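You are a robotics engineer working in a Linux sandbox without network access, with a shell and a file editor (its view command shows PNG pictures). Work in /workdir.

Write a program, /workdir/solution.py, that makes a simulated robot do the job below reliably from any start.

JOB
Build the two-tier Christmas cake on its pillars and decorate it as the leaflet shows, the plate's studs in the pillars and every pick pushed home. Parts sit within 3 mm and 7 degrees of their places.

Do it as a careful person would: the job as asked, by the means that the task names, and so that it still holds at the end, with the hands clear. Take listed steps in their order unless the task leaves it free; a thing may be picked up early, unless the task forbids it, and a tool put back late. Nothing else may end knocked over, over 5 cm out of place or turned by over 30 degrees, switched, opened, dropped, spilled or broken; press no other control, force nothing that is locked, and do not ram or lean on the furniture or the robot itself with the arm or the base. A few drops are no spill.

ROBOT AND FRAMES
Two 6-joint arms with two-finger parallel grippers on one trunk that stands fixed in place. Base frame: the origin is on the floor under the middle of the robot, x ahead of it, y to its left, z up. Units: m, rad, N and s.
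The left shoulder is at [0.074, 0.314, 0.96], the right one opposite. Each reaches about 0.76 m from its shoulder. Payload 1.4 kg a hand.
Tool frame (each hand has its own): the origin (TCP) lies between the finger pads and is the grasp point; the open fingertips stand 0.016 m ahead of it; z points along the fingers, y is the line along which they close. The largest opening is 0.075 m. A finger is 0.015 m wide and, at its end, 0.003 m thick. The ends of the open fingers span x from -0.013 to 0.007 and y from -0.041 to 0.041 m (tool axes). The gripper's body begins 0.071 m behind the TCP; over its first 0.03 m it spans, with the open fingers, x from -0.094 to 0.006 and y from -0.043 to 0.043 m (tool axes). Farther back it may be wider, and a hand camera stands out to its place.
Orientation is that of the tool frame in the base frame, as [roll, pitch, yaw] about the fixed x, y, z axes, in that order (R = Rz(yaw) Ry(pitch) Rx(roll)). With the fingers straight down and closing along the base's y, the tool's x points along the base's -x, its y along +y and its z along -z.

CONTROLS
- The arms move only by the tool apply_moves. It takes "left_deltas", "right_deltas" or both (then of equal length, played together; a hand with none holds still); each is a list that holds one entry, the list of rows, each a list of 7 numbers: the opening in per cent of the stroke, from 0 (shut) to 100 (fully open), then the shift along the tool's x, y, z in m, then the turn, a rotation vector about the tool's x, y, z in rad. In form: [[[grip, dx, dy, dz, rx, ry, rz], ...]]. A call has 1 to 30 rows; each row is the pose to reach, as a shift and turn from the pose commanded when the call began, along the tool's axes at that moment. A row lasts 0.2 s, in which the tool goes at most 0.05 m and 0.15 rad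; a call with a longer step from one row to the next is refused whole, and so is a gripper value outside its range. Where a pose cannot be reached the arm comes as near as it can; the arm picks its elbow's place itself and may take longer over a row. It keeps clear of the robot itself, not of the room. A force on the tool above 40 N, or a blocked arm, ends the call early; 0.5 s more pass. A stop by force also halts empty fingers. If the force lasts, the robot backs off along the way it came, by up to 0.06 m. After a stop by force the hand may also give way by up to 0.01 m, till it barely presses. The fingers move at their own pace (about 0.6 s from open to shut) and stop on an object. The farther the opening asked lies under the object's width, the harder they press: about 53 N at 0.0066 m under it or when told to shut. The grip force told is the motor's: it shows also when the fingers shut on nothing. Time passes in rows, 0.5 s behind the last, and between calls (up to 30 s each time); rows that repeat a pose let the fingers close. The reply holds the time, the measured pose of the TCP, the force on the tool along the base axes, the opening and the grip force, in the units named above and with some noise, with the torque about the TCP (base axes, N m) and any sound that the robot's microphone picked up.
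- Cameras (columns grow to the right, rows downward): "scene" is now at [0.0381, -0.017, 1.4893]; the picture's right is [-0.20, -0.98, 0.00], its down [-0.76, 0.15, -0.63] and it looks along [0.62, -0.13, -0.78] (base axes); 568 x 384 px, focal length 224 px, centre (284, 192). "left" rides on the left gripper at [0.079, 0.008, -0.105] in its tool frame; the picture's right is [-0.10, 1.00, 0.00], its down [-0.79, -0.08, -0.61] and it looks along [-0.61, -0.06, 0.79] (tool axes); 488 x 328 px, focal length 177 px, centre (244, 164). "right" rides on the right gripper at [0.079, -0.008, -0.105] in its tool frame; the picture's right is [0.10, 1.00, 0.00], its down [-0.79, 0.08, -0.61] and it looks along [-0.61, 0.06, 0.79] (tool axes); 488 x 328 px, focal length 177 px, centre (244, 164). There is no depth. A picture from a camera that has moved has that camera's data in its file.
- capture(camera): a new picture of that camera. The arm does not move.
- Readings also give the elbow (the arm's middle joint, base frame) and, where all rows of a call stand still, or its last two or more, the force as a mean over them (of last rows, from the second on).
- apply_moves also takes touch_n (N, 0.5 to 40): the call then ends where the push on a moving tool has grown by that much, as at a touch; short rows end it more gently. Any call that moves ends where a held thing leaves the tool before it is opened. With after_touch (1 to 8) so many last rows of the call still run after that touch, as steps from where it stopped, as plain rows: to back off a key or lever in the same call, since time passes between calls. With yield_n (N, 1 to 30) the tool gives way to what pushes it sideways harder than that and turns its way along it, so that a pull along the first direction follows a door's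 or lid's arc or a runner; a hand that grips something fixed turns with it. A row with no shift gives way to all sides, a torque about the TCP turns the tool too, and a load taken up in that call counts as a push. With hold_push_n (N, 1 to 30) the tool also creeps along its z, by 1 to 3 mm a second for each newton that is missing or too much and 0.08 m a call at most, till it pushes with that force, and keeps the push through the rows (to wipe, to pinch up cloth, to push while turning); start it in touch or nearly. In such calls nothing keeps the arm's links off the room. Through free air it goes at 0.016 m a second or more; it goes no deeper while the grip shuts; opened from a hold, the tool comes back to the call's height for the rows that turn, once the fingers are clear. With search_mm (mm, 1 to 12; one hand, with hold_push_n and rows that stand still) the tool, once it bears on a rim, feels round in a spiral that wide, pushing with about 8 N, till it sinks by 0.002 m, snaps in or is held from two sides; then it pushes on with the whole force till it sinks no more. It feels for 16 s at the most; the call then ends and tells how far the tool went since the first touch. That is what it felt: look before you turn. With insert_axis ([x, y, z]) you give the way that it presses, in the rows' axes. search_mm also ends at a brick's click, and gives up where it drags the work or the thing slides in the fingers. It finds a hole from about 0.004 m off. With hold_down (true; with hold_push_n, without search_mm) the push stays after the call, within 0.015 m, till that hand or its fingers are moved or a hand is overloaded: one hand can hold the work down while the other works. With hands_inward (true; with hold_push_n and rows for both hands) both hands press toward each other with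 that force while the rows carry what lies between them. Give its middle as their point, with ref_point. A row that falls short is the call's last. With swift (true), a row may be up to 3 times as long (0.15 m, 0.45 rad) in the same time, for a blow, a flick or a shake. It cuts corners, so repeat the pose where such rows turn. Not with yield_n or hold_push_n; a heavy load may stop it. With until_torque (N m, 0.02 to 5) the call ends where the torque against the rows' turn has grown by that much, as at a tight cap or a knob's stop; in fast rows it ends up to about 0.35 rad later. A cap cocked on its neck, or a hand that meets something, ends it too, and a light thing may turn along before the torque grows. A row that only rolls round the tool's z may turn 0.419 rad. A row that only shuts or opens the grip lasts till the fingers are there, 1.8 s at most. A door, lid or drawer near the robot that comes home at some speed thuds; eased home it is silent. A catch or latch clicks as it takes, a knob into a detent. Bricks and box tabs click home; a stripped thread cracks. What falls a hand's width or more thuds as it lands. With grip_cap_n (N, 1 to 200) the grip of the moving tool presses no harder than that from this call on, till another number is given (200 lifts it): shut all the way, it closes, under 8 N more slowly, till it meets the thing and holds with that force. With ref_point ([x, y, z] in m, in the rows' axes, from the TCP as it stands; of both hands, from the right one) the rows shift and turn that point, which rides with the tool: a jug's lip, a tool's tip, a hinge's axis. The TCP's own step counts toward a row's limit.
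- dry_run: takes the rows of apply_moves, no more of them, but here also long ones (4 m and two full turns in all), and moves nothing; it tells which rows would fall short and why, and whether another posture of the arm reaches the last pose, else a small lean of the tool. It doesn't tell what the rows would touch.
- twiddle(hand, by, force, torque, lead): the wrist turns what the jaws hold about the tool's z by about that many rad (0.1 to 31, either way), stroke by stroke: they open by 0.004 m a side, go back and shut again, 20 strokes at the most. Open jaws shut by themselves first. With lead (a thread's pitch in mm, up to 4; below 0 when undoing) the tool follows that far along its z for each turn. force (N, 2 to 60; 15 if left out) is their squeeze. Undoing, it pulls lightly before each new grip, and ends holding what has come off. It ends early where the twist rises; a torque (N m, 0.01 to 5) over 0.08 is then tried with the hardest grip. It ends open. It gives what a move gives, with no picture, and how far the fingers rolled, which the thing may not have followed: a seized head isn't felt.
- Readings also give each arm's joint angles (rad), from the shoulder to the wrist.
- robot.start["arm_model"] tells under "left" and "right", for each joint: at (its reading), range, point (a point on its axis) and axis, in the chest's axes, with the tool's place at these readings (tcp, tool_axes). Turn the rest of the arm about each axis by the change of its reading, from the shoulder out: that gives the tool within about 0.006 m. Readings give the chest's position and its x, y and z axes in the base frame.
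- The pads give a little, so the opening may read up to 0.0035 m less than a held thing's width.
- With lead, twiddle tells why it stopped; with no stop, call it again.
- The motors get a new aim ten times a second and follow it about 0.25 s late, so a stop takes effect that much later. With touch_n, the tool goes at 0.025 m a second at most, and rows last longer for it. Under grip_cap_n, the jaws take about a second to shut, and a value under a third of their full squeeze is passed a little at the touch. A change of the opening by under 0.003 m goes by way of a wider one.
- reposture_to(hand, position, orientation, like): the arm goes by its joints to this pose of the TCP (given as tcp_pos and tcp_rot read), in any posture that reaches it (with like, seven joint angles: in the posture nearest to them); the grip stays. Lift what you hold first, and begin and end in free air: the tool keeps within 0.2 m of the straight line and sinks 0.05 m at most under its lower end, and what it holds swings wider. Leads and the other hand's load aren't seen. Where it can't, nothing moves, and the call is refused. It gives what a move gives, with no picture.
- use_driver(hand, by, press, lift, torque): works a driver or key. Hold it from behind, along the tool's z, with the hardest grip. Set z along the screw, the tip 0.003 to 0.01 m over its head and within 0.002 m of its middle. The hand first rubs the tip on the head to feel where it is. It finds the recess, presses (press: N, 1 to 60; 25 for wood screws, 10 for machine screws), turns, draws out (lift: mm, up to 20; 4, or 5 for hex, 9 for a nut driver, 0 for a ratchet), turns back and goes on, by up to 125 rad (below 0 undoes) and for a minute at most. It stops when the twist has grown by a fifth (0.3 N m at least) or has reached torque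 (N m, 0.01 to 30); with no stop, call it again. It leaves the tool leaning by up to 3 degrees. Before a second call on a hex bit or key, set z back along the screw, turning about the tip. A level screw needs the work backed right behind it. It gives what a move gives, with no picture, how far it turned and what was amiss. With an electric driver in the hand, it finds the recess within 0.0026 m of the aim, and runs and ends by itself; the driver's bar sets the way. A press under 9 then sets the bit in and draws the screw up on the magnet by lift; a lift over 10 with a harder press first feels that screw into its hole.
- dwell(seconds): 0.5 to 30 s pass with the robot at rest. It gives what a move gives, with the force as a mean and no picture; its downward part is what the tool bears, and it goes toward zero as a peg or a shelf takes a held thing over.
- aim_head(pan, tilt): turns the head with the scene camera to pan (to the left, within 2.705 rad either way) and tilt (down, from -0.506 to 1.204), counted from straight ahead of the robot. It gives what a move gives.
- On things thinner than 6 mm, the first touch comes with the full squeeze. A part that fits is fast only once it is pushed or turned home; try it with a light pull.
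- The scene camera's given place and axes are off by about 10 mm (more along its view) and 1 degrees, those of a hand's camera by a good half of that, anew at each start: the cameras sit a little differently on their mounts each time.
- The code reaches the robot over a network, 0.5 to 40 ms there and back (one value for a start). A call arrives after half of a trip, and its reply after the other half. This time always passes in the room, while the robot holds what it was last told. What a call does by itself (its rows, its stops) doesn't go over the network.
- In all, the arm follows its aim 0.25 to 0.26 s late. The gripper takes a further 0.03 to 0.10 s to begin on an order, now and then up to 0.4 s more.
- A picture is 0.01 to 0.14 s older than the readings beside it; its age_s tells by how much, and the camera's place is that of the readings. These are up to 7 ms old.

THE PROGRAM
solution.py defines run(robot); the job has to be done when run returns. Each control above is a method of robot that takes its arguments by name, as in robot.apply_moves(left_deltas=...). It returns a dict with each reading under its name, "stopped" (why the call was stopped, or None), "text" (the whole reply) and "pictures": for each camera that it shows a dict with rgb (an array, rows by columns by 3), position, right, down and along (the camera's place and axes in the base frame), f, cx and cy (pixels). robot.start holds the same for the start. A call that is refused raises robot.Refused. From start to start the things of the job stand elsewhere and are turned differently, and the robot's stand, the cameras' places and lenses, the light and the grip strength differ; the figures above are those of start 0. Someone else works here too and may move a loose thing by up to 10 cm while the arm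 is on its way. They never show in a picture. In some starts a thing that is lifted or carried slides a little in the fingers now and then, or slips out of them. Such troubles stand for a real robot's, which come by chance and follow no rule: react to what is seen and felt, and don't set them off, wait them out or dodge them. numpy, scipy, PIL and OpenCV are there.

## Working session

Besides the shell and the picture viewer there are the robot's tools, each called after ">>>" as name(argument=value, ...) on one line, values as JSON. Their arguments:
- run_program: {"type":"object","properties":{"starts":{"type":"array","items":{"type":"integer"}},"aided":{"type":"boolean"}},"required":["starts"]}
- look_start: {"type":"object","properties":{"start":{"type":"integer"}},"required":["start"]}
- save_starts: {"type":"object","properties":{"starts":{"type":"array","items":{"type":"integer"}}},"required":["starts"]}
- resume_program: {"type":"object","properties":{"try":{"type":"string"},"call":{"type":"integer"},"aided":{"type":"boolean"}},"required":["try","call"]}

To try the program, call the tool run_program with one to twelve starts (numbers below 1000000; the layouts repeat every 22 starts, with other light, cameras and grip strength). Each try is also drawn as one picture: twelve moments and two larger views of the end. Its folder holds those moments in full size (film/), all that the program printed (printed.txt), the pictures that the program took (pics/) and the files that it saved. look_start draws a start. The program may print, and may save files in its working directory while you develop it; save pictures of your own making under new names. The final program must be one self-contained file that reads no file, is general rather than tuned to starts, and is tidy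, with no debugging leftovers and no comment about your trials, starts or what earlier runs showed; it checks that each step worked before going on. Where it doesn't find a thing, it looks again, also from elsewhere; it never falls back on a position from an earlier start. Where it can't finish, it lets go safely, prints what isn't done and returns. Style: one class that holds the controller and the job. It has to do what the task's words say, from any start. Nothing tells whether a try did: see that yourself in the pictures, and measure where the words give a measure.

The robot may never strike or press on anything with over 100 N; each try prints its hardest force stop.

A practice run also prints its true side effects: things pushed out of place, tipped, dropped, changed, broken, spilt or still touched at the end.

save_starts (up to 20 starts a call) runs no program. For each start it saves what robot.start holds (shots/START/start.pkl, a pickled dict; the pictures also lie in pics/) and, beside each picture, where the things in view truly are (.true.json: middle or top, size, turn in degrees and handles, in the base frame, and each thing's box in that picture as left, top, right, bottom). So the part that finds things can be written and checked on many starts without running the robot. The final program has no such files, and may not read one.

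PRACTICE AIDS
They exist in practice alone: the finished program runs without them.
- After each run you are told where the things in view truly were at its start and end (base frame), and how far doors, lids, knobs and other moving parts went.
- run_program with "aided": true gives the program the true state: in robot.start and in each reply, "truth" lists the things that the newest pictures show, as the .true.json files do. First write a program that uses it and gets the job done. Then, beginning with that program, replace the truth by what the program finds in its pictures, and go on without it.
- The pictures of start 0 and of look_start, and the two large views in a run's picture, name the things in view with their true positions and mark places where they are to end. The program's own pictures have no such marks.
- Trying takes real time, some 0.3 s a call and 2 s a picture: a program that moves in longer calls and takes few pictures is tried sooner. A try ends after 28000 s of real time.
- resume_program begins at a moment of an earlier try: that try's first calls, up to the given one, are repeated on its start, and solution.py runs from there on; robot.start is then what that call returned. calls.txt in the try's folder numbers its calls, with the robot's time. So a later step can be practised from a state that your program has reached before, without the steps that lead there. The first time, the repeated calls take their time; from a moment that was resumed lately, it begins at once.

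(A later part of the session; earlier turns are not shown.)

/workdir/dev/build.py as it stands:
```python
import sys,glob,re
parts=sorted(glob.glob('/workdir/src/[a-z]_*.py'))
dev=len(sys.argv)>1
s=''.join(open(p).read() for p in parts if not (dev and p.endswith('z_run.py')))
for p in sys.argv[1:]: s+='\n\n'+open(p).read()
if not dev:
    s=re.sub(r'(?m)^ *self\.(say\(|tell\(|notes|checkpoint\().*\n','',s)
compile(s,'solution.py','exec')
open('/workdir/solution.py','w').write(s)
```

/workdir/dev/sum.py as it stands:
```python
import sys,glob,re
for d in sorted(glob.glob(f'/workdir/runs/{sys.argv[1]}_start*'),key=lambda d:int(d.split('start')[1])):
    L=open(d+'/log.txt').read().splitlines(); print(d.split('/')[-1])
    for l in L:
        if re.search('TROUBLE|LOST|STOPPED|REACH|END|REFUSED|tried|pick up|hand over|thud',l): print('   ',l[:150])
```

```bash
cd /workdir && ls && ls src dev versions && wc -l src/* && python3 dev/build.py dev/harness.py dev/t7.py && python3 dev/names.py; wc -l solution.py; cat dev/t7.py
```

```text
dev
pics
runs
shots
solution.py
src
start0
versions
dev:
G.json
blob.py
build.py
bundle.py
cakefit.py
d4.py
errm.py
errm2.py
f3.py
fingerfit.py
geo.py
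harness.py
icp.py
ins.py
kin.py
lg.sh
lib.py
models.py
mont.py
names.py
off.py
partfit.py
poses.pkl
relerr.py
replay.py
rerun.py
show.py
sum.py
t11.py
t12.py
t7.py
vis.py

src:
a_geometry.py
b_models.py
c_pictures.py
d_filter.py
e_motion.py
f_survey.py
g_job.py
h_small.py
i_rescue.py
j_order.py
z_run.py

versions:
src065
v065.py
   200 src/a_geometry.py
   159 src/b_models.py
   302 src/c_pictures.py
   311 src/d_filter.py
   242 src/e_motion.py
    60 src/f_survey.py
   227 src/g_job.py
   291 src/h_small.py
   224 src/i_rescue.py
    95 src/j_order.py
     4 src/z_run.py
  2115 total
undefined set()
self.? set()
unused {'run', '__getattr__', 'felt', 'resumed'}
2216 solution.py
def run(robot):
    b = Dev(robot)
    try:
        b.work()
        b.tell('END', [n for n in ("plate", "small cake", *BLOCK_HOLES) if n not in b.seated], b.reading['time'])
    finally:
        b.flush(); b.save()
```

>>> run_program(starts=[110,122,123,124,125,126,127,128,129,130,131,132], aided=true)

```text
start 110: the program ran to its end; ended at 1107 s after 758 calls; force stops 0; side effects: none; picture: runs/069_start110/film.png
truly, at the start (base frame, m): large fruit cake middle [0.57, 0.027, 0.783], turned -101.0 degrees; cake pillar middle [0.521, 0.359, 0.817], turned -79.0 degrees; holly pick middle [0.377, 0.327, 0.773], turned -79.0 degrees; cake pillar middle [0.532, 0.3, 0.817], turned -79.0 degrees; holly pick middle [0.387, 0.27, 0.773], turned -39.0 degrees; cake pillar middle [0.543, 0.241, 0.817], turned -79.0 degrees; holly pick middle [0.396, 0.212, 0.773], turned 1.0 degrees; sugar fir tree middle [0.446, 0.315, 0.792], turned -79.0 degrees; separator plate middle [0.474, -0.34, 0.763], turned -71.0 degrees; small fruit cake middle [0.585, -0.183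, 0.77], turned -85.0 degrees; snowflake topper middle [0.459, 0.246, 0.789], turned -79.0 degrees; pillar block middle [0.463, 0.288, 0.758], turned -79.0 degrees
truly, at the end (base frame, m): large fruit cake middle [0.57, 0.026, 0.783], turned -100.0 degrees; holly pick middle [0.505, 0.037, 0.824], turned -122.0 degrees; cake pillar middle [0.553, 0.075, 0.825], turned -109.0 degrees; cake pillar middle [0.537, -0.014, 0.825], turned -99.0 degrees; separator plate middle [0.571, 0.026, 0.912], turned 20.0 degrees; small fruit cake middle [0.571, 0.026, 0.932], turned -91.0 degrees; snowflake topper middle [0.571, 0.026, 0.975], turned -113.0 degrees; pillar block middle [0.463, 0.287, 0.758], turned -79.0 degrees
Setback: the small cake slides in the hands.
The cake is built and decorated.

start 122: the program ran to its end; ended at 1076 s after 765 calls; force stops 0; side effects: none; picture: runs/069_start122/film.png
truly, at the start (base frame, m): large fruit cake middle [0.618, -0.038, 0.783], turned -98.0 degrees; cake pillar middle [0.646, 0.291, 0.817], turned -106.0 degrees; holly pick middle [0.503, 0.328, 0.773], turned -106.0 degrees; cake pillar middle [0.629, 0.234, 0.817], turned -106.0 degrees; holly pick middle [0.487, 0.272, 0.773], turned -66.0 degrees; cake pillar middle [0.612, 0.176, 0.817], turned -106.0 degrees; holly pick middle [0.468, 0.216, 0.773], turned -26.0 degrees; sugar fir tree middle [0.559, 0.285, 0.792], turned -106.0 degrees; separator plate middle [0.519, -0.444, 0.763], turned -92.0 degrees; small fruit cake middle [0.603, -0.243, 0.77], turned -87.0 degrees; snowflake topper middle [0.539, 0.218, 0.789], turned -106.0 degrees
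truly, at the end (base frame, m): large fruit cake middle [0.618, -0.039, 0.783], turned -98.0 degrees; cake pillar middle [0.598, 0.009, 0.825], turned -129.0 degrees; cake pillar middle [0.586, -0.08, 0.825], turned -138.0 degrees; holly pick middle [0.551, -0.032, 0.824], turned -127.0 degrees; separator plate middle [0.617, -0.039, 0.912], turned -97.0 degrees; small fruit cake middle [0.617, -0.04, 0.932], turned -90.0 degrees; snowflake topper middle [0.617, -0.04, 0.975], turned -122.0 degrees
Setback: the plate is not seen where it should be.
Setback: the snowflake is not seen where it should be.
The cake is built and decorated.

start 123: the program ran to its end; ended at 1185 s after 843 calls; force stops 0; side effects: none; picture: runs/069_start123/film.png
truly, at the start (base frame, m): large fruit cake middle [0.627, 0.015, 0.783], turned -112.0 degrees; holly pick middle [0.431, 0.344, 0.773], turned -90.0 degrees; cake pillar middle [0.578, 0.288, 0.817], turned -90.0 degrees; holly pick middle [0.431, 0.286, 0.773], turned -50.0 degrees; cake pillar middle [0.578, 0.228, 0.817], turned -90.0 degrees; holly pick middle [0.429, 0.227, 0.773], turned -10.0 degrees; sugar fir tree middle [0.496, 0.319, 0.792], turned -90.0 degrees; separator plate middle [0.476, -0.385, 0.763], turned -55.0 degrees; small fruit cake middle [0.661, -0.222, 0.77], turned -98.0 degrees; snowflake topper middle [0.496, 0.249, 0.789], turned -90.0 degrees; pillar block middle [0.508, 0.289, 0.758], turned -90.0 degrees
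truly, at the end (base frame, m): large fruit cake middle [0.627, 0.015, 0.783], turned -112.0 degrees; cake pillar middle [0.586, -0.017, 0.825], turned -135.0 degrees; holly pick middle [0.565, 0.043, 0.824], turned -50.0 degrees; holly pick middle [0.639, -0.052, 0.824], turned -68.0 degrees; separator plate middle [0.626, 0.015, 0.912], turned 8.0 degrees; small fruit cake middle [0.626, 0.015, 0.932], turned -97.0 degrees; snowflake topper middle [0.627, 0.015, 0.975], turned -117.0 degrees; pillar block middle [0.508, 0.288, 0.758], turned -90.0 degrees
Setback: the snowflake is not seen where it should be.
Setback: the snowflake is not seen where it should be.
The cake is built and decorated.

start 124: the program ran to its end; ended at 1006 s after 748 calls; force stops 0; side effects: none; picture: runs/069_start124/film.png
truly, at the start (base frame, m): large fruit cake middle [0.541, -0.016, 0.783], turned -95.0 degrees; cake pillar middle [0.629, 0.292, 0.817], turned -116.0 degrees; holly pick middle [0.495, 0.352, 0.773], turned -116.0 degrees; cake pillar middle [0.603, 0.238, 0.817], turned -116.0 degrees; holly pick middle [0.469, 0.3, 0.773], turned -76.0 degrees; cake pillar middle [0.577, 0.185, 0.817], turned -116.0 degrees; holly pick middle [0.442, 0.248, 0.773], turned -36.0 degrees; sugar fir tree middle [0.543, 0.301, 0.792], turned -116.0 degrees; separator plate middle [0.526, -0.436, 0.763], turned -103.0 degrees; small fruit cake middle [0.476, -0.247, 0.77], turned -121.0 degrees; snowflake topper middle [0.512, 0.238, 0.789], turned -116.0 degrees; pillar block middle [0.54, 0.269, 0.758], turned -116.0 degrees
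truly, at the end (base frame, m): large fruit cake middle [0.541, -0.016, 0.783], turned -95.0 degrees; cake pillar middle [0.519, 0.031, 0.825], turned -143.0 degrees; holly pick middle [0.472, -0.013, 0.824], turned 176.0 degrees; cake pillar middle [0.511, -0.059, 0.825], turned -152.0 degrees; separator plate middle [0.541, -0.016, 0.912], turned -95.0 degrees; small fruit cake middle [0.542, -0.016, 0.932], turned -116.0 degrees; snowflake topper middle [0.542, -0.016, 0.975], turned -129.0 degrees; pillar block middle [0.541, 0.269, 0.758], turned -116.0 degrees
The cake is built and decorated.

start 125: the program ran to its end; ended at 978 s after 723 calls; force stops 0; side effects: none; picture: runs/069_start125/film.png
truly, at the start (base frame, m): large fruit cake middle [0.55, -0.026, 0.783], turned -102.0 degrees; cake pillar middle [0.616, 0.293, 0.817], turned -89.0 degrees; holly pick middle [0.469, 0.284, 0.773], turned -89.0 degrees; cake pillar middle [0.617, 0.233, 0.817], turned -89.0 degrees; holly pick middle [0.47, 0.226, 0.773], turned -49.0 degrees; cake pillar middle [0.619, 0.173, 0.817], turned -89.0 degrees; holly pick middle [0.469, 0.167, 0.773], turned -9.0 degrees; sugar fir tree middle [0.535, 0.261, 0.792], turned -89.0 degrees; separator plate middle [0.528, -0.431, 0.763], turned -91.0 degrees; small fruit cake middle [0.693, -0.277, 0.77], turned -116.0 degrees; snowflake topper middle [0.536, 0.191, 0.789], turned -89.0 degrees
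truly, at the end (base frame, m): large fruit cake middle [0.55, -0.026, 0.783], turned -102.0 degrees; cake pillar middle [0.515, -0.065, 0.825], turned -127.0 degrees; cake pillar middle [0.535, 0.024, 0.825], turned -110.0 degrees; holly pick middle [0.482, -0.009, 0.824], turned -2.0 degrees; separator plate middle [0.55, -0.027, 0.912], turned -102.0 degrees; small fruit cake middle [0.551, -0.027, 0.932], turned -112.0 degrees; snowflake topper middle [0.551, -0.027, 0.975], turned -122.0 degrees
The cake is built and decorated.

start 126: the program ran to its end; ended at 1086 s after 807 calls; force stops 0; side effects: none; picture: runs/069_start126/film.png
truly, at the start (base frame, m): large fruit cake middle [0.541, -0.041, 0.783], turned -78.0 degrees; cake pillar middle [0.606, 0.299, 0.817], turned -93.0 degrees; holly pick middle [0.459, 0.301, 0.773], turned -93.0 degrees; cake pillar middle [0.603, 0.239, 0.817], turned -93.0 degrees; holly pick middle [0.455, 0.243, 0.773], turned -53.0 degrees; cake pillar middle [0.6, 0.179, 0.817], turned -93.0 degrees; holly pick middle [0.451, 0.184, 0.773], turned -13.0 degrees; sugar fir tree middle [0.523, 0.273, 0.792], turned -93.0 degrees; separator plate middle [0.473, -0.371, 0.763], turned -79.0 degrees; small fruit cake middle [0.698, -0.271, 0.77], turned -109.0 degrees; snowflake topper middle [0.519, 0.203, 0.789], turned -93.0 degrees; pillar block middle [0.533, 0.242, 0.758], turned -93.0 degrees
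truly, at the end (base frame, m): large fruit cake middle [0.541, -0.041, 0.783], turned -78.0 degrees; cake pillar middle [0.506, -0.002, 0.825], turned -120.0 degrees; cake pillar middle [0.525, -0.09, 0.825], turned -124.0 degrees; holly pick middle [0.565, 0.026, 0.824], turned -57.0 degrees; holly pick middle [0.474, -0.052, 0.824], turned -4.0 degrees; separator plate middle [0.541, -0.042, 0.912], turned -78.0 degrees; small fruit cake middle [0.542, -0.042, 0.932], turned -95.0 degrees; snowflake topper middle [0.541, -0.043, 0.975], turned -122.0 degrees; pillar block middle [0.533, 0.242, 0.758], turned -93.0 degrees
Setback: the holly 1 is not seen where it should be.
The cake is built and decorated.

start 127: the program ran to its end; ended at 1306 s after 880 calls; force stops 0; side effects: none; picture: runs/069_start127/film.png
truly, at the start (base frame, m): large fruit cake middle [0.596, -0.071, 0.783], turned -83.0 degrees; cake pillar middle [0.622, 0.253, 0.817], turned -92.0 degrees; holly pick middle [0.474, 0.254, 0.773], turned -92.0 degrees; cake pillar middle [0.619, 0.193, 0.817], turned -92.0 degrees; holly pick middle [0.471, 0.196, 0.773], turned -52.0 degrees; cake pillar middle [0.617, 0.133, 0.817], turned -92.0 degrees; holly pick middle [0.467, 0.137, 0.773], turned -12.0 degrees; sugar fir tree middle [0.538, 0.226, 0.792], turned -92.0 degrees; separator plate middle [0.542, -0.444, 0.763], turned -88.0 degrees; small fruit cake middle [0.647, -0.292, 0.77], turned -81.0 degrees; snowflake topper middle [0.536, 0.156, 0.789], turned -92.0 degrees
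truly, at the end (base frame, m): large fruit cake middle [0.596, -0.071, 0.783], turned -83.0 degrees; cake pillar middle [0.576, -0.119, 0.825], turned -117.0 degrees; holly pick middle [0.625, -0.008, 0.824], turned -123.0 degrees; cake pillar middle [0.564, -0.029, 0.825], turned -111.0 degrees; cake pillar middle [0.648, -0.064, 0.825], turned -92.0 degrees; holly pick middle [0.528, -0.076, 0.824], turned -12.0 degrees; sugar fir tree middle [0.596, -0.071, 0.843], turned -122.0 degrees; separator plate middle [0.597, -0.071, 0.912], turned -83.0 degrees; small fruit cake middle [0.598, -0.071, 0.932], turned -60.0 degrees; snowflake topper middle [0.536, 0.156, 0.789], turned -92.0 degrees
Setback: the snowflake is not seen where it should be.
Setback: the snowflake is not seen where it should be.
Setback: the snowflake is not seen where it should be.
Setback: the snowflake is not seen where it should be.
Setback: the snowflake is not seen where it should be.
Setback: the snowflake is not seen where it should be.
Setback: the snowflake is not seen where it should be.
Giving up: it went wrong too often.
Not in place: snowflake.

start 128: the program ran to its end; ended at 1022 s after 733 calls; force stops 0; side effects: none; picture: runs/069_start128/film.png
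truly, at the start (base frame, m): large fruit cake middle [0.594, -0.033, 0.783], turned -99.0 degrees; cake pillar middle [0.597, 0.286, 0.817], turned -108.0 degrees; holly pick middle [0.456, 0.328, 0.773], turned -108.0 degrees; cake pillar middle [0.578, 0.229, 0.817], turned -108.0 degrees; holly pick middle [0.437, 0.273, 0.773], turned -68.0 degrees; cake pillar middle [0.559, 0.172, 0.817], turned -108.0 degrees; holly pick middle [0.417, 0.217, 0.773], turned -28.0 degrees; sugar fir tree middle [0.51, 0.284, 0.792], turned -108.0 degrees; separator plate middle [0.528, -0.443, 0.763], turned -76.0 degrees; small fruit cake middle [0.65, -0.253, 0.77], turned -93.0 degrees; snowflake topper middle [0.488, 0.217, 0.789], turned -108.0 degrees; pillar block middle [0.512, 0.251, 0.758], turned -108.0 degrees
truly, at the end (base frame, m): large fruit cake middle [0.594, -0.033, 0.783], turned -99.0 degrees; cake pillar middle [0.575, 0.015, 0.825], turned -135.0 degrees; cake pillar middle [0.561, -0.074, 0.825], turned -134.0 degrees; holly pick middle [0.528, -0.025, 0.824], turned -128.0 degrees; separator plate middle [0.593, -0.033, 0.912], turned 21.0 degrees; small fruit cake middle [0.594, -0.033, 0.932], turned -81.0 degrees; snowflake topper middle [0.594, -0.033, 0.975], turned -120.0 degrees; pillar block middle [0.512, 0.251, 0.758], turned -108.0 degrees
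The cake is built and decorated.

start 129: the program ran to its end; ended at 988 s after 709 calls; force stops 0; side effects: none; picture: runs/069_start129/film.png
truly, at the start (base frame, m): large fruit cake middle [0.555, -0.025, 0.783], turned -102.0 degrees; cake pillar middle [0.612, 0.297, 0.817], turned -103.0 degrees; holly pick middle [0.468, 0.324, 0.773], turned -103.0 degrees; cake pillar middle [0.599, 0.238, 0.817], turned -103.0 degrees; holly pick middle [0.455, 0.268, 0.773], turned -63.0 degrees; cake pillar middle [0.586, 0.18, 0.817], turned -103.0 degrees; holly pick middle [0.44, 0.21, 0.773], turned -23.0 degrees; sugar fir tree middle [0.526, 0.286, 0.792], turned -103.0 degrees; separator plate middle [0.521, -0.29, 0.763], turned -108.0 degrees; small fruit cake middle [0.698, -0.244, 0.77], turned -60.0 degrees; snowflake topper middle [0.511, 0.217, 0.789], turned -103.0 degrees; pillar block middle [0.531, 0.254, 0.758], turned -103.0 degrees
truly, at the end (base frame, m): large fruit cake middle [0.555, -0.025, 0.783], turned -102.0 degrees; cake pillar middle [0.521, -0.064, 0.825], turned -139.0 degrees; holly pick middle [0.49, -0.01, 0.824], turned -71.0 degrees; cake pillar middle [0.539, 0.024, 0.825], turned -120.0 degrees; separator plate middle [0.555, -0.024, 0.912], turned -102.0 degrees; small fruit cake middle [0.556, -0.024, 0.932], turned -70.0 degrees; snowflake topper middle [0.555, -0.024, 0.975], turned -125.0 degrees; pillar block middle [0.531, 0.254, 0.758], turned -103.0 degrees
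The cake is built and decorated.

start 130: the program ran to its end; ended at 1015 s after 723 calls; force stops 0; side effects: none; picture: runs/069_start130/film.png
truly, at the start (base frame, m): large fruit cake middle [0.617, -0.016, 0.783], turned -94.0 degrees; cake pillar middle [0.623, 0.281, 0.817], turned -120.0 degrees; holly pick middle [0.493, 0.349, 0.773], turned -120.0 degrees; cake pillar middle [0.593, 0.229, 0.817], turned -120.0 degrees; holly pick middle [0.463, 0.299, 0.773], turned -80.0 degrees; cake pillar middle [0.563, 0.176, 0.817], turned -120.0 degrees; holly pick middle [0.432, 0.249, 0.773], turned -40.0 degrees; sugar fir tree middle [0.537, 0.295, 0.792], turned -120.0 degrees; separator plate middle [0.564, -0.409, 0.763], turned -91.0 degrees; small fruit cake middle [0.532, -0.236, 0.77], turned -124.0 degrees; snowflake topper middle [0.502, 0.235, 0.789], turned -120.0 degrees; pillar block middle [0.532, 0.263, 0.758], turned -120.0 degrees
truly, at the end (base frame, m): large fruit cake middle [0.617, -0.016, 0.783], turned -94.0 degrees; cake pillar middle [0.588, -0.06, 0.825], turned -157.0 degrees; holly pick middle [0.548, -0.015, 0.824], turned 176.0 degrees; cake pillar middle [0.595, 0.03, 0.825], turned -129.0 degrees; separator plate middle [0.617, -0.017, 0.912], turned -94.0 degrees; small fruit cake middle [0.617, -0.017, 0.932], turned -119.0 degrees; snowflake topper middle [0.617, -0.017, 0.975], turned -125.0 degrees; pillar block middle [0.532, 0.263, 0.758], turned -120.0 degrees
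The cake is built and decorated.

start 131: the program ran to its end; ended at 1016 s after 743 calls; force stops 0; side effects: none; picture: runs/069_start131/film.png
truly, at the start (base frame, m): large fruit cake middle [0.601, -0.055, 0.783], turned -80.0 degrees; cake pillar middle [0.609, 0.261, 0.817], turned -112.0 degrees; holly pick middle [0.471, 0.312, 0.773], turned -112.0 degrees; cake pillar middle [0.586, 0.205, 0.817], turned -112.0 degrees; holly pick middle [0.449, 0.258, 0.773], turned -72.0 degrees; cake pillar middle [0.564, 0.15, 0.817], turned -112.0 degrees; holly pick middle [0.425, 0.204, 0.773], turned -32.0 degrees; sugar fir tree middle [0.522, 0.264, 0.792], turned -112.0 degrees; separator plate middle [0.531, -0.418, 0.763], turned -88.0 degrees; small fruit cake middle [0.687, -0.287, 0.77], turned -73.0 degrees; snowflake topper middle [0.495, 0.199, 0.789], turned -112.0 degrees
truly, at the end (base frame, m): large fruit cake middle [0.602, -0.055, 0.783], turned -80.0 degrees; cake pillar middle [0.568, -0.015, 0.825], turned -147.0 degrees; holly pick middle [0.536, -0.069, 0.824], turned -132.0 degrees; cake pillar middle [0.584, -0.104, 0.825], turned -134.0 degrees; holly pick middle [0.628, 0.008, 0.824], turned -120.0 degrees; separator plate middle [0.602, -0.055, 0.912], turned -80.0 degrees; small fruit cake middle [0.602, -0.055, 0.932], turned -54.0 degrees; snowflake topper middle [0.602, -0.055, 0.975], turned -125.0 degrees
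The cake is built and decorated.

start 132: the program ran to its end; ended at 1013 s after 759 calls; force stops 0; side effects: none; picture: runs/069_start132/film.png
truly, at the start (base frame, m): large fruit cake middle [0.57, 0.027, 0.783], turned -101.0 degrees; cake pillar middle [0.521, 0.359, 0.817], turned -79.0 degrees; holly pick middle [0.377, 0.327, 0.773], turned -79.0 degrees; cake pillar middle [0.532, 0.3, 0.817], turned -79.0 degrees; holly pick middle [0.387, 0.27, 0.773], turned -39.0 degrees; cake pillar middle [0.543, 0.241, 0.817], turned -79.0 degrees; holly pick middle [0.396, 0.212, 0.773], turned 1.0 degrees; sugar fir tree middle [0.446, 0.315, 0.792], turned -79.0 degrees; separator plate middle [0.474, -0.34, 0.763], turned -71.0 degrees; small fruit cake middle [0.585, -0.183, 0.77], turned -85.0 degrees; snowflake topper middle [0.459, 0.246, 0.789], turned -79.0 degrees; pillar block middle [0.463, 0.288, 0.758], turned -79.0 degrees
truly, at the end (base frame, m): large fruit cake middle [0.57, 0.027, 0.783], turned -100.0 degrees; holly pick middle [0.504, 0.037, 0.824], turned -120.0 degrees; cake pillar middle [0.536, -0.013, 0.825], turned -112.0 degrees; cake pillar middle [0.553, 0.075, 0.825], turned -88.0 degrees; separator plate middle [0.569, 0.027, 0.912], turned 20.0 degrees; small fruit cake middle [0.569, 0.027, 0.932], turned -90.0 degrees; snowflake topper middle [0.569, 0.026, 0.975], turned -120.0 degrees; pillar block middle [0.463, 0.287, 0.758], turned -79.0 degrees
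The cake is built and decorated.
```

```bash
cd /workdir && python3 dev/sum.py 069 | cut -c1-220 | head -60; cat src/g_job.py
```

```text
069_start110
    #189 c627 == TROUBLE in hands 76.6
    #189 c633 == TROUBLE the small cake slides in the hands 902.1
    #229 c758 == END [] 1107.2
069_start122
    #157 c537 == TROUBLE the plate is not seen where it should be 689.3
    #212 c706 == TROUBLE the snowflake is not seen where it should be 974.1
    #214 c716 == tried snowflake True true [0.445, 0.128, 1.005] tilt 15 yaw -89.0 | est 0.4449 0.1188 1.0055 lean 18.0 yaw -94
    #229 c765 == END [] 1076.2
069_start123
    #226 c737 == TROUBLE the snowflake is not seen where it should be 1005.8
    #228 c748 == tried snowflake True true [0.441, 0.113, 1.009] tilt 20 yaw -92.0 | est 0.4468 0.1194 1.0092 lean 21.1 yaw 91
    #241 c785 == TROUBLE the snowflake is not seen where it should be 1083.0
    #243 c796 == tried snowflake True true [0.44, 0.113, 1.004] tilt 17 yaw -91.0 | est 0.4461 0.1192 1.0049 lean 17.0 yaw 90
    #258 c843 == END [] 1185.4
069_start124
    #224 c748 == END [] 1005.7
069_start125
    #221 c723 == END [] 978.4
069_start126
    #45 c132 == TROUBLE the holly 1 is not seen where it should be 214.5
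    #47 c144 == tried holly 1 True true [0.464, 0.112, 0.998] tilt 5 yaw -90.0 | est 0.4539 0.1214 0.9976 lean 11.0 yaw -87
    #243 c807 == END [] 1085.8
069_start127
    #212 c717 == tried small cake True true [0.585, -0.07, 0.952] tilt 28 yaw -67.0 | est 0.5849 -0.0769 0.9520 lean 28.2 yaw 42
    #222 c777 == TROUBLE the snowflake is not seen where it should be 1041.6
    #223 c786 == tried snowflake True true [0.536, 0.156, 0.789] tilt 0 yaw -92.0 | est 0.5390 0.1485 0.7910 lean 1.1 yaw -93
    #228 c795 == TROUBLE the snowflake is not seen where it should be 1088.6
    #229 c803 == tried snowflake True true [0.536, 0.156, 0.789] tilt 0 yaw -92.0 | est 0.5390 0.1485 0.7905 lean 0.5 yaw -93
    #234 c812 == TROUBLE the snowflake is not seen where it should be 1131.7
    #235 c820 == tried snowflake True true [0.536, 0.156, 0.789] tilt 0 yaw -92.0 | est 0.5390 0.1487 0.7904 lean 0.5 yaw 86
    #240 c829 == TROUBLE the snowflake is not seen where it should be 1174.4
    #241 c836 == tried snowflake True true [0.536, 0.156, 0.789] tilt 0 yaw -92.0 | est 0.5389 0.1485 0.7906 lean 0.8 yaw 86
    #246 c845 == TROUBLE the snowflake is not seen where it should be 1213.9
    #247 c852 == tried snowflake True true [0.536, 0.156, 0.789] tilt 0 yaw -92.0 | est 0.5390 0.1486 0.7904 lean 0.6 yaw 87
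    #252 c861 == TROUBLE the snowflake is not seen where it should be 1253.2
    #253 c868 == tried snowflake True true [0.536, 0.156, 0.789] tilt 0 yaw -92.0 | est 0.5388 0.1483 0.7904 lean 0.7 yaw 86
    #258 c877 == TROUBLE the snowflake is not seen where it should be 1292.7
    #258 c880 == END ['snowflake'] 1306.1
069_start128
    #222 c733 == END [] 1022.0
069_start129
    #210 c709 == END [] 987.8
069_start130
    #220 c723 == END [] 1015.0
069_start131
    #224 c743 == END [] 1016.4
069_start132
    #234 c759 == END [] 1013.3

    # ------------------------------------------------------------ parts that one hand takes

    def hardship(self, hand, poses, opening, skip, room=0.01, spare=0.035):
        """What it costs that a hand is short of the wanted room or spare reach at any of these poses."""
        reach = spare
        for T in poses:
            reach = min(reach, self.reach(hand, T)[1])
            if reach < 4 * MM:
                return np.inf
        gap = min(self.gap(place(T, hand_skin(round(opening / MM))), (*skip, *HANDS), room) for T in poses)
        return np.inf if gap < MM else 40 * (room - gap + spare - reach)

    def access(self, plan, T, rise):
        """The hardship of a plan's grasp on a part at T, with the way out of it and with the part raised, in mm."""
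        poses = [T @ plan.grasp @ pose(back * plan.away) for back in (0, 0.02, 0.04)]
        return self.hardship(plan.hand, [*poses, shifted(poses[0], rise * MM * UP)], plan.kind.opening * MM, [plan.name])

    def askew(self, hand, T):
        """How far the hand's camera side is turned from facing the arm's base."""
        x, y, _ = T[:3, 1]
        return abs(wrap(np.arctan2(-x, y) - self.outward(hand, T[:3, 3])))

    def holds(self, name):
        """The ways in which a part can be held, as plans that lack a seat."""
        thing, kind, T = self.things[name], KINDS[kind_of(name)], self.world(name)
        if thing.parent in HANDS:
            return [hold(name, thing.parent, kind, inverse(thing.T))]
        ways = [(hand, grasp, self.askew(hand, T @ grasp)) for tilt in TILTS for grasp in grasps(kind, tilt) for hand in HANDS]
        return [hold(name, hand, kind, grasp, np.pi - lean_of(grasp) + 0.7 * askew ** 2, T)
                for hand, grasp, askew in ways if askew < (65 if thing.parent else 115) * DEG]

    def plan(self, holds, carrier, seat):
        """The best of the holds for filling a seat on carrier, with the best turn of the seat, or None."""
        base, options, known = self.world(carrier), [], {}
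        seats = [seat @ pose(turn=spin * DEG * UP) for spin in range(0, 360, holds[0].kind.period)]
        for way, turned_seat in product(holds, seats):
            askew = self.askew(way.hand, base @ turned_seat @ way.grasp)
            if askew < 65 * DEG:
                options.append(Record(**{**vars(way), "cost": way.cost + 0.7 * askew ** 2}, carrier=carrier, seat=turned_seat))

        def hardships(option):
            ends = [(option.source, option.kind.draw + 15), (base @ option.seat, option.kind.pin + 20)]
            if option.source is None:
                ends = [(shifted(base @ option.seat, 5 * MM * UP), option.kind.pin + 12)]
            for T, rise in ends:
                key = option.hand, (T @ option.grasp).round(4).tobytes()
                if key not in known:
                    known[key] = self.access(option, T, rise)
                yield known[key]

        return cheapest(options, hardships)

    def take(self, plan):
        """Shuts the fingers on a part, which may be in the other hand. A fiddly one is watched from the side, too."""
        name, hand, kind, other = plan.name, plan.hand, plan.kind, OTHER[plan.hand]
        handed = self.arms[other].load == name
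        cameras = (hand, other) if kind.snug or handed else (hand,)

        def goal(back):
            self.see([name], *cameras)
            return self.world(name) @ plan.grasp @ pose(back * plan.away)

        if not handed and self.world(name)[1, 3] * SIDE[hand] < 0:
            self.park(other)
        self.set_grip(hand, kind.opening * MM)
        grasp = self.world(name) @ plan.grasp
        self.travel(hand, grasp @ pose(0.07 * plan.away), not handed)
        if kind.snug and not handed:
            self.watch(other, self.world(name)[:3, 3], [grasp, grasp @ pose(0.07 * plan.away), shifted(grasp, 0.04 * UP)])
        self.slide(hand, goal(0.035))
        self.slide(hand, goal(0.015))
        if kind.snug:
            self.set_grip(hand, kind.snug * MM)
        grasp = goal(0)
        for _ in range(3):
            if not self.creep(hand, grasp, 2.5 * MM, -grasp[:3, :3] @ plan.away / length(plan.away)):
                raise Trouble(f"the fingers do not get round the {name}")
            grasp = goal(0)
            self.say('at grasp', to_twist(inverse(grasp) @ self.world(hand)) * [1e3, 1e3, 1e3, 57, 57, 57])
            if length((grasp - self.world(hand))[:3, 3]) < 1.8 * MM:
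                break
        self.set_grip(hand, 0, kind.force)
        self.say('grip', self.arms[hand].opening * 1e4, self.reading[hand + '_finger_force'])
        self.loosen(name, spread(1.5, 6) if lean_of(self.world(name)) > 20 * DEG else spread(0.7, (1.5, 1.5, 5)))
        if not kind.width[0] * MM < self.arms[hand].opening < kind.width[1] * MM:
            raise Trouble(f"the fingers have shut to {self.arms[hand].opening / MM:.0f} mm on the {name}")
        self.attach(name, hand)
        self.arms[hand].load, self.arms[other].load = name, None
        self.look(*cameras)
        return cameras

    def lift(self, plan, cameras):
        self.slide(plan.hand, shifted(self.world(plan.hand), (plan.kind.draw + 15) * MM * UP), 0.006)
        self.slacken(plan.hand, 1)
        self.see([plan.name], *cameras)
        self.say('in hand', self.arms[plan.hand].opening * 1e3, to_twist(plan.grasp @ self.things[plan.name].T) * [1e3, 1e3, 1e3, 57, 57, 57], self.truth_of(plan.name))

    def slacken(self, hand, amount):
        """Allows for the load having slid or swung between the pads."""
        self.loosen(self.arms[hand].load, amount * spread((1, 0.2, 1), (0.7, 2.5, 0.7)), self.world(hand))

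    def tip(self, plan):
        """How far the end of a part's pin is beside its hole and over the hole's mouth, in mm."""
        T = inverse(self.world(plan.carrier) @ plan.seat) @ self.world(plan.name)
        x, y, z = place(T, -plan.kind.pin * MM * UP) / MM
        return np.hypot(x, y), z

    def see_tip(self, plan):
        self.slacken(plan.hand, 0.3)
        self.see([plan.name, plan.carrier], plan.hand, OTHER[plan.hand])
        self.say('tip', place(inverse(self.world(plan.carrier) @ plan.seat) @ self.world(plan.name), -plan.kind.pin * MM * UP) * 1e3, 'lean', rotation_vector(inverse(self.world(plan.carrier) @ plan.seat) @ self.world(plan.name)) / DEG, self.reading[plan.hand + '_force'], self.truth_of(plan.name))
        return self.tip(plan)

    def over_hole(self, plan, height, ahead=0.0):
        """The hand's pose with the end of the pin at height over the hole and ahead of it, in mm."""
        T = self.world(plan.carrier) @ plan.seat @ pose((height + plan.kind.pin) * MM * UP)
        T = T @ inverse(self.things[plan.name].T)
        return shifted(T, ahead * MM * np.cross(T[:3, 1], UP))

    def lower(self, plan, height, step, most, ahead=0.0):
        end = place(self.things[plan.name].T, -plan.kind.pin * MM * UP)
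        return self.creep(plan.hand, self.over_hole(plan, height, ahead), step * MM, most=most * MM, point=end)

    def watch_hole(self, plan):
        """Has the free hand look on, if it can from low enough to see under the part's head."""
        busy = [self.over_hole(plan, height) for height in (-plan.kind.pin, 20)]
        self.watch(OTHER[plan.hand], place(self.world(plan.carrier) @ plan.seat, 0.02 * UP), busy, (39, 46, 54, 30))

    def has_entered(self, plan):
        """Whether the pin is in its hole. If not, it presses the cake's top down, so only the top is gone by."""
        carrier = self.things[plan.carrier]
        self.loosen(plan.carrier, YIELDING)
        carrier.solids = top_only(carrier.solids)
        try:
            beside, over = self.see_tip(plan)
        finally:
            carrier.solids = MODELS[plan.carrier]
        return over < -3.2 and beside < 5

    def enter(self, plan):
        """Sets the end of the pin in its hole. Later tries vary the aim along the hand's own line of sight."""
        self.travel(plan.hand, self.over_hole(plan, 20))
        self.watch_hole(plan)
        self.slacken(plan.hand, 1)
        for ahead in (0, 0, -2, 2, -4, 4):
            self.see_tip(plan)
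            self.slide(plan.hand, self.over_hole(plan, 14, ahead))
            self.see_tip(plan)
            self.lower(plan, 6, 1.5, 7, ahead)
            if self.see_tip(plan)[0] > 2 and not ahead:
                self.lower(plan, 4, 0.6, 7)
                self.see_tip(plan)
            for most in (9, 4):
                free = self.lower(plan, -6, 1.5, most, ahead)
                if self.has_entered(plan):
                    return
                if not free:
                    break
            self.slide(plan.hand, self.over_hole(plan, 20))
            self.loosen(plan.carrier, YIELDING)
            self.slacken(plan.hand, 2)
        raise Trouble(f"the {plan.name} does not find its hole")

    def press(self, plan):
        """Pushes a part home, as far as the fingers stay clear of what carries it, and lets go."""
        name, hand, carrier, pin = plan.name, plan.hand, plan.carrier, plan.kind.pin
        for most in (14, 16, 18):
            T = inverse(self.world(carrier)) @ self.over_hole(plan, -pin)
            depth = pin + distance_to(self.things[carrier].solids, place(T, self.hand_points(hand, False)), MM) / MM
            self.lower(plan, -depth, 3, most)
            self.loosen(carrier, YIELDING)
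            self.loosen(name, spread((0, 0, 1.2), 0))
            over = self.see_tip(plan)[1]
            self.relax(hand)
            if over < 1.5 + 0.02 * pin - depth:
                break
        self.release(hand, carrier)
        self.loosen(carrier, YIELDING)
        self.see([name], hand, OTHER[hand])
        self.tell(name, to_twist(inverse(plan.seat) @ self.things[name].T) * [1e3, 1e3, 1e3, 57, 57, 57], self.truth_of(name))
        self.confirm(name, carrier, plan.seat)

    def release(self, hand, carrier):
        """Leaves the load on carrier and backs off."""
        name = self.arms[hand].load
        self.attach(name, carrier)
        self.arms[hand].load = None
        self.set_grip(hand, KINDS[kind_of(name)].opening * MM)
        self.withdraw(hand, 0.04 * away_from(self.world(hand)))
        self.loosen(name, spread((0.7, 0.7, 2), 1.5))

    def confirm(self, name, carrier, seat):
        """Takes a part as seated if that is how it is seen."""
        off = inverse(self.world(carrier) @ seat) @ self.world(name)
        if length(off[:2, 3]) > 3 * MM or off[2, 3] > 2.2 * MM or lean_of(off) > 6 * DEG:
            raise Trouble(f"the {name} is not home")
        self.seated[name] = seat
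        self.constrain(name, carrier, seat @ pose(turn=yaw_of(off) * UP), spread(0.5, (0.7, 0.7, 20)))

    def fill(self, kind, carrier, seat):
        """Puts a part of a kind into a seat; one that has left the block goes before the others."""
        def planned():
            names = [name for name in self.things if kind_of(name) == kind and name not in self.seated]
            names = [name for name in names if self.things[name].parent != "block"] or names
            found = self.plan([way for name in names for way in self.holds(name)], carrier, seat)
            if not found and kind in PINCHES and self.things[names[0]].parent in (None, *HANDS):
                self.regrasp(names[0], carrier, seat)
                found = self.plan(self.holds(names[0]), carrier, seat)
            if not found:
                raise Trouble(f"no hand can take the {kind} to its place")
            return found

        plan = planned()
        self.tell(plan.name, plan.hand, 'tilt %.0f cost %.2f' % (180 - lean_of(plan.grasp) / DEG, plan.cost), self.reading['time'])
        beside, over = self.tip(plan)
        cameras = None if self.arms[plan.hand].load else self.take(plan)
        if beside < 4 and over < -3.2:
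            yaw, period = yaw_of(inverse(self.world(carrier) @ seat) @ self.world(plan.name)), plan.kind.period * DEG
            plan.seat = seat @ pose(turn=(yaw - wrap(yaw, period)) * UP)
            self.watch_hole(plan)
        else:
            if cameras:
                self.lift(plan, cameras)
                plan = planned()
            self.enter(plan)
        self.press(plan)
```

```bash
cd /workdir && cat src/j_order.py src/f_survey.py; cat dev/show.py
```

```text
    # ------------------------------------------------------------ the order of work, and setbacks

    def back_off(self):
        """Notes what the hands have lost and takes them out of close quarters."""
        for hand, arm in self.arms.items():
            arm.push = np.zeros(3)
            if arm.load:
                self.take_reading(self.robot.dwell(seconds=1))
                if arm.opening < MM:
                    self.tell('LOST', arm.load, self.truth_of(arm.load))
                    self.attach(arm.load, None)
                    if arm.load in STANDING:
                        self.stand(arm.load)
                    arm.load = None
            if not arm.load and arm.opening < 0.035:
                self.set_grip(hand, 0.044)
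            for _ in range(6):
                here = self.world(hand)
                if self.room(hand, here, [*HANDS, *self.fallen()]) > 0.012:
                    break
                self.withdraw(hand, 0.025 * (here[2, :3] if arm.load else away_from(here)))

    def fallen(self):
        return [name for name in BLOCK_HOLES if self.things[name].parent is None]

    def take_stock(self):
        """Clears the hands, finds all that stands on the table, and then each part whose place is in doubt."""
        self.back_off()
        self.survey()
        for name in BLOCK_HOLES:
            if name == self.lost or name in self.fallen():
                self.recover(name)
        self.lost = None

    def persist(self, step, *arguments):
        """Does a step; after a setback it takes stock and begins that step again."""
        for attempt in range(ATTEMPTS):
            try:
                if attempt:
                    self.take_stock()
                return step(*arguments)
            except (Trouble, self.robot.Refused) as trouble:
                print(f"Setback: {trouble}.")
                self.tell('TROUBLE', trouble, self.reading['time'])
                self.checkpoint('trouble%d' % self.robot.calls)
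        raise Trouble("it went wrong too often")

    def size_up(self):
        """Finds all things, and brings each arm into line with the large cake."""
        self.survey()
        for hand in HANDS[::-1]:
            self.watch(hand, place(self.world("cake"), CENTRE_HOLE * MM))
            self.see(["cake"], hand)

    def set_plate(self):
        if self.things["plate"].parent is None:
            self.watch("right", self.world("plate")[:3, 3])
            view = self.picture("right")
            self.take_in(view)
            if not self.search(view, "plate", [self.world("plate")], 0.01):
                raise Trouble("the plate is not seen where it should be")
        self.fill("plate", "cake", pose(PLATE_SEAT * MM))

    def build(self):
        self.furnish()
        self.persist(self.size_up)
        for kind, holes in (("tree", [CENTRE_HOLE]), ("holly", HOLLY_HOLES), ("pillar", PILLAR_SEATS)):
            self.checkpoint(kind)
            for hole in sorted(holes, key=lambda hole: -length(place(self.world("cake"), hole * MM) - self.arms["left"].points[0])):
                self.persist(self.fill, kind, "cake", pose(hole * MM))
        self.checkpoint('plate')
        self.persist(self.set_plate)
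        self.checkpoint('small')
        self.persist(self.survey)
        self.persist(self.stack)
        self.checkpoint('flake')
        self.persist(self.fill, "snowflake", "small cake", pose(SMALL_TOP * MM * UP))

    def work(self):
        """Does the job, leaves the hands empty and clear, and tells what is left to do."""
        try:
            self.build()
        except Trouble as trouble:
            print(f"Giving up: {trouble}.")
        for hand, arm in self.arms.items():
            try:
                self.back_off()
                if arm.load:
                    self.put_down(hand)
                self.park(hand)
            except (Trouble, self.robot.Refused) as trouble:
                print(f"The {hand} hand stays where it is: {trouble}.")
        undone = [name for name in ("plate", "small cake", *BLOCK_HOLES) if name not in self.seated]
        print(f"Not in place: {', '.join(undone)}." if undone else "The cake is built and decorated.")

    # ------------------------------------------------------------ finding things

    def furnish(self):
        """Enters the things of the job, as yet far off the table."""
        self.add("table", None, pose(TABLE_Z * UP), np.zeros(6), furniture(0.25))
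        for count, name in enumerate(STANDING):
            self.add(name, None, pose((2 + count, 0, TABLE_Z + STANDING[name] * MM)), np.zeros(6), MODELS[name])
        for name, (x, y, z, yaw) in BLOCK_HOLES.items():
            self.add(name, "block", upright(np.array([x, y, z]) * MM, yaw * DEG), spread((0.7, 0.7, 0.3), (1, 1, 2)),
                     MODELS[kind_of(name)])

    def stand(self, name):
        """Takes a thing that is lost to be standing on the table, for the next survey to find."""
        x, y, _ = self.world(name)[:3, 3]
        self.things[name].solids = MODELS[name]
        self.reset(name, None, pose((x, y, TABLE_Z + STANDING[name] * MM)), spread((15, 15, 0.2), 0.05))

    def locate(self, view, name):
        """Finds a standing thing where it was, else near there, else anywhere on the table."""
        T = self.world(name)
        if self.observe(view, name, 0.75):
            return True
        turns = np.arange(-180, 180, 15) * DEG if name == "block" else np.zeros(1)
        near = [T @ pose(turn=turn * UP) for turn in turns if abs(turn) < 65 * DEG]
        anywhere = [upright((x, y, T[2, 3]), turn) for x in (0.47, 0.69) for y in np.arange(-0.44, 0.45, 0.22) for turn in turns]
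        return self.search(view, name, near, 0.115) or self.search(view, name, anywhere, 0.115)

    def survey(self):
        """With the arms out of the way, finds all that stands on the table; the head turns for what is missing."""
        for hand in HANDS:
            self.park(hand)
        missing = [name for name in STANDING if self.things[name].parent is None]
        for pan, tilt in ((0, 0.9), (0.35, 1.0), (-0.35, 1.0), (0, 0.7)):
            self.take_reading(self.robot.aim_head(pan=pan, tilt=tilt))
            view = self.picture("scene")
            missing = [name for name in missing if not self.locate(view, name)]
            if not missing:
                return self.measure_edge(view)
        raise Trouble(f"the {missing[0]} cannot be found")

    def measure_edge(self, view):
        """Finds the table's near edge on the right, where the picture grows lighter from the floor to the top."""
        xs = np.arange(0.2, 0.46, 0.004)
        grid = np.array([[(x, y, TABLE_Z) for x in xs] for y in np.linspace(-0.35, -0.05, 21)])
        light = np.median(sample(view, pixels(view, place(inverse(self.world(view.camera)), grid)))[..., 0], axis=0)
        self.table_edge = xs[gaussian_filter1d(light, 1.5, order=1).argmax()]
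        self.things["table"].solids = furniture(self.table_edge - 0.02)

    def see(self, names, *cameras):
        """Looks, twice if need be, and insists on finding the named things."""
        for _ in range(2):
            found = self.look(*cameras)
            names = [name for name in names if name not in found]
            if not names:
                return
            for name in names:
                self.loosen(name, spread(4, 5) if self.things[name].parent else spread((5, 5, 0.5), (0, 0, 3)))
        self.lost = names[0]
        raise Trouble(f"the {names[0]} is not seen where it should be")
"""show.py run 'idx list' cols half [raw]: crops about the hand's TCP"""
exec(open('/workdir/dev/off.py').read())
run=sys.argv[1]; S=pickle.load(open(f'/workdir/runs/{run}/states.pkl','rb')); ims=[]; half=int(sys.argv[4]); mode=sys.argv[5] if len(sys.argv)>5 else 'o'
name=sys.argv[6] if len(sys.argv)>6 else None
for i in eval(sys.argv[2]):
    b,v,t=relook(S,i); print(t[:300])
    o=draw(b,v); raw=cv2.resize((255*(v.image/255)**.8)[...,::-1].astype('u1'),None,fx=3,fy=3,interpolation=cv2.INTER_CUBIC)
    u=np.array([244,164.]) if v.camera!='scene camera' else np.array([284,192.])
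    if name: u=pixels(v,(inverse(b.world(v.camera))@b.world(name))[:3,3])
    if v.camera!='scene camera': raw=raw[::-1,::-1]; u=np.array([488,328])-u
    for m in mode:
        im=o if m=='o' else raw
        if half: 
            im=cv2.getRectSubPix(np.ascontiguousarray(im),(half*6,half*6),tuple(map(float,u*3))); im=cv2.resize(im,(380,380),interpolation=cv2.INTER_CUBIC)
        else: im=cv2.resize(im,None,fx=.45,fy=.45,interpolation=cv2.INTER_AREA)
        im=np.ascontiguousarray(im); cv2.putText(im,str(i),(5,20),0,.7,(0,255,255),2); ims.append(im)
mont(ims,int(sys.argv[3]))
```

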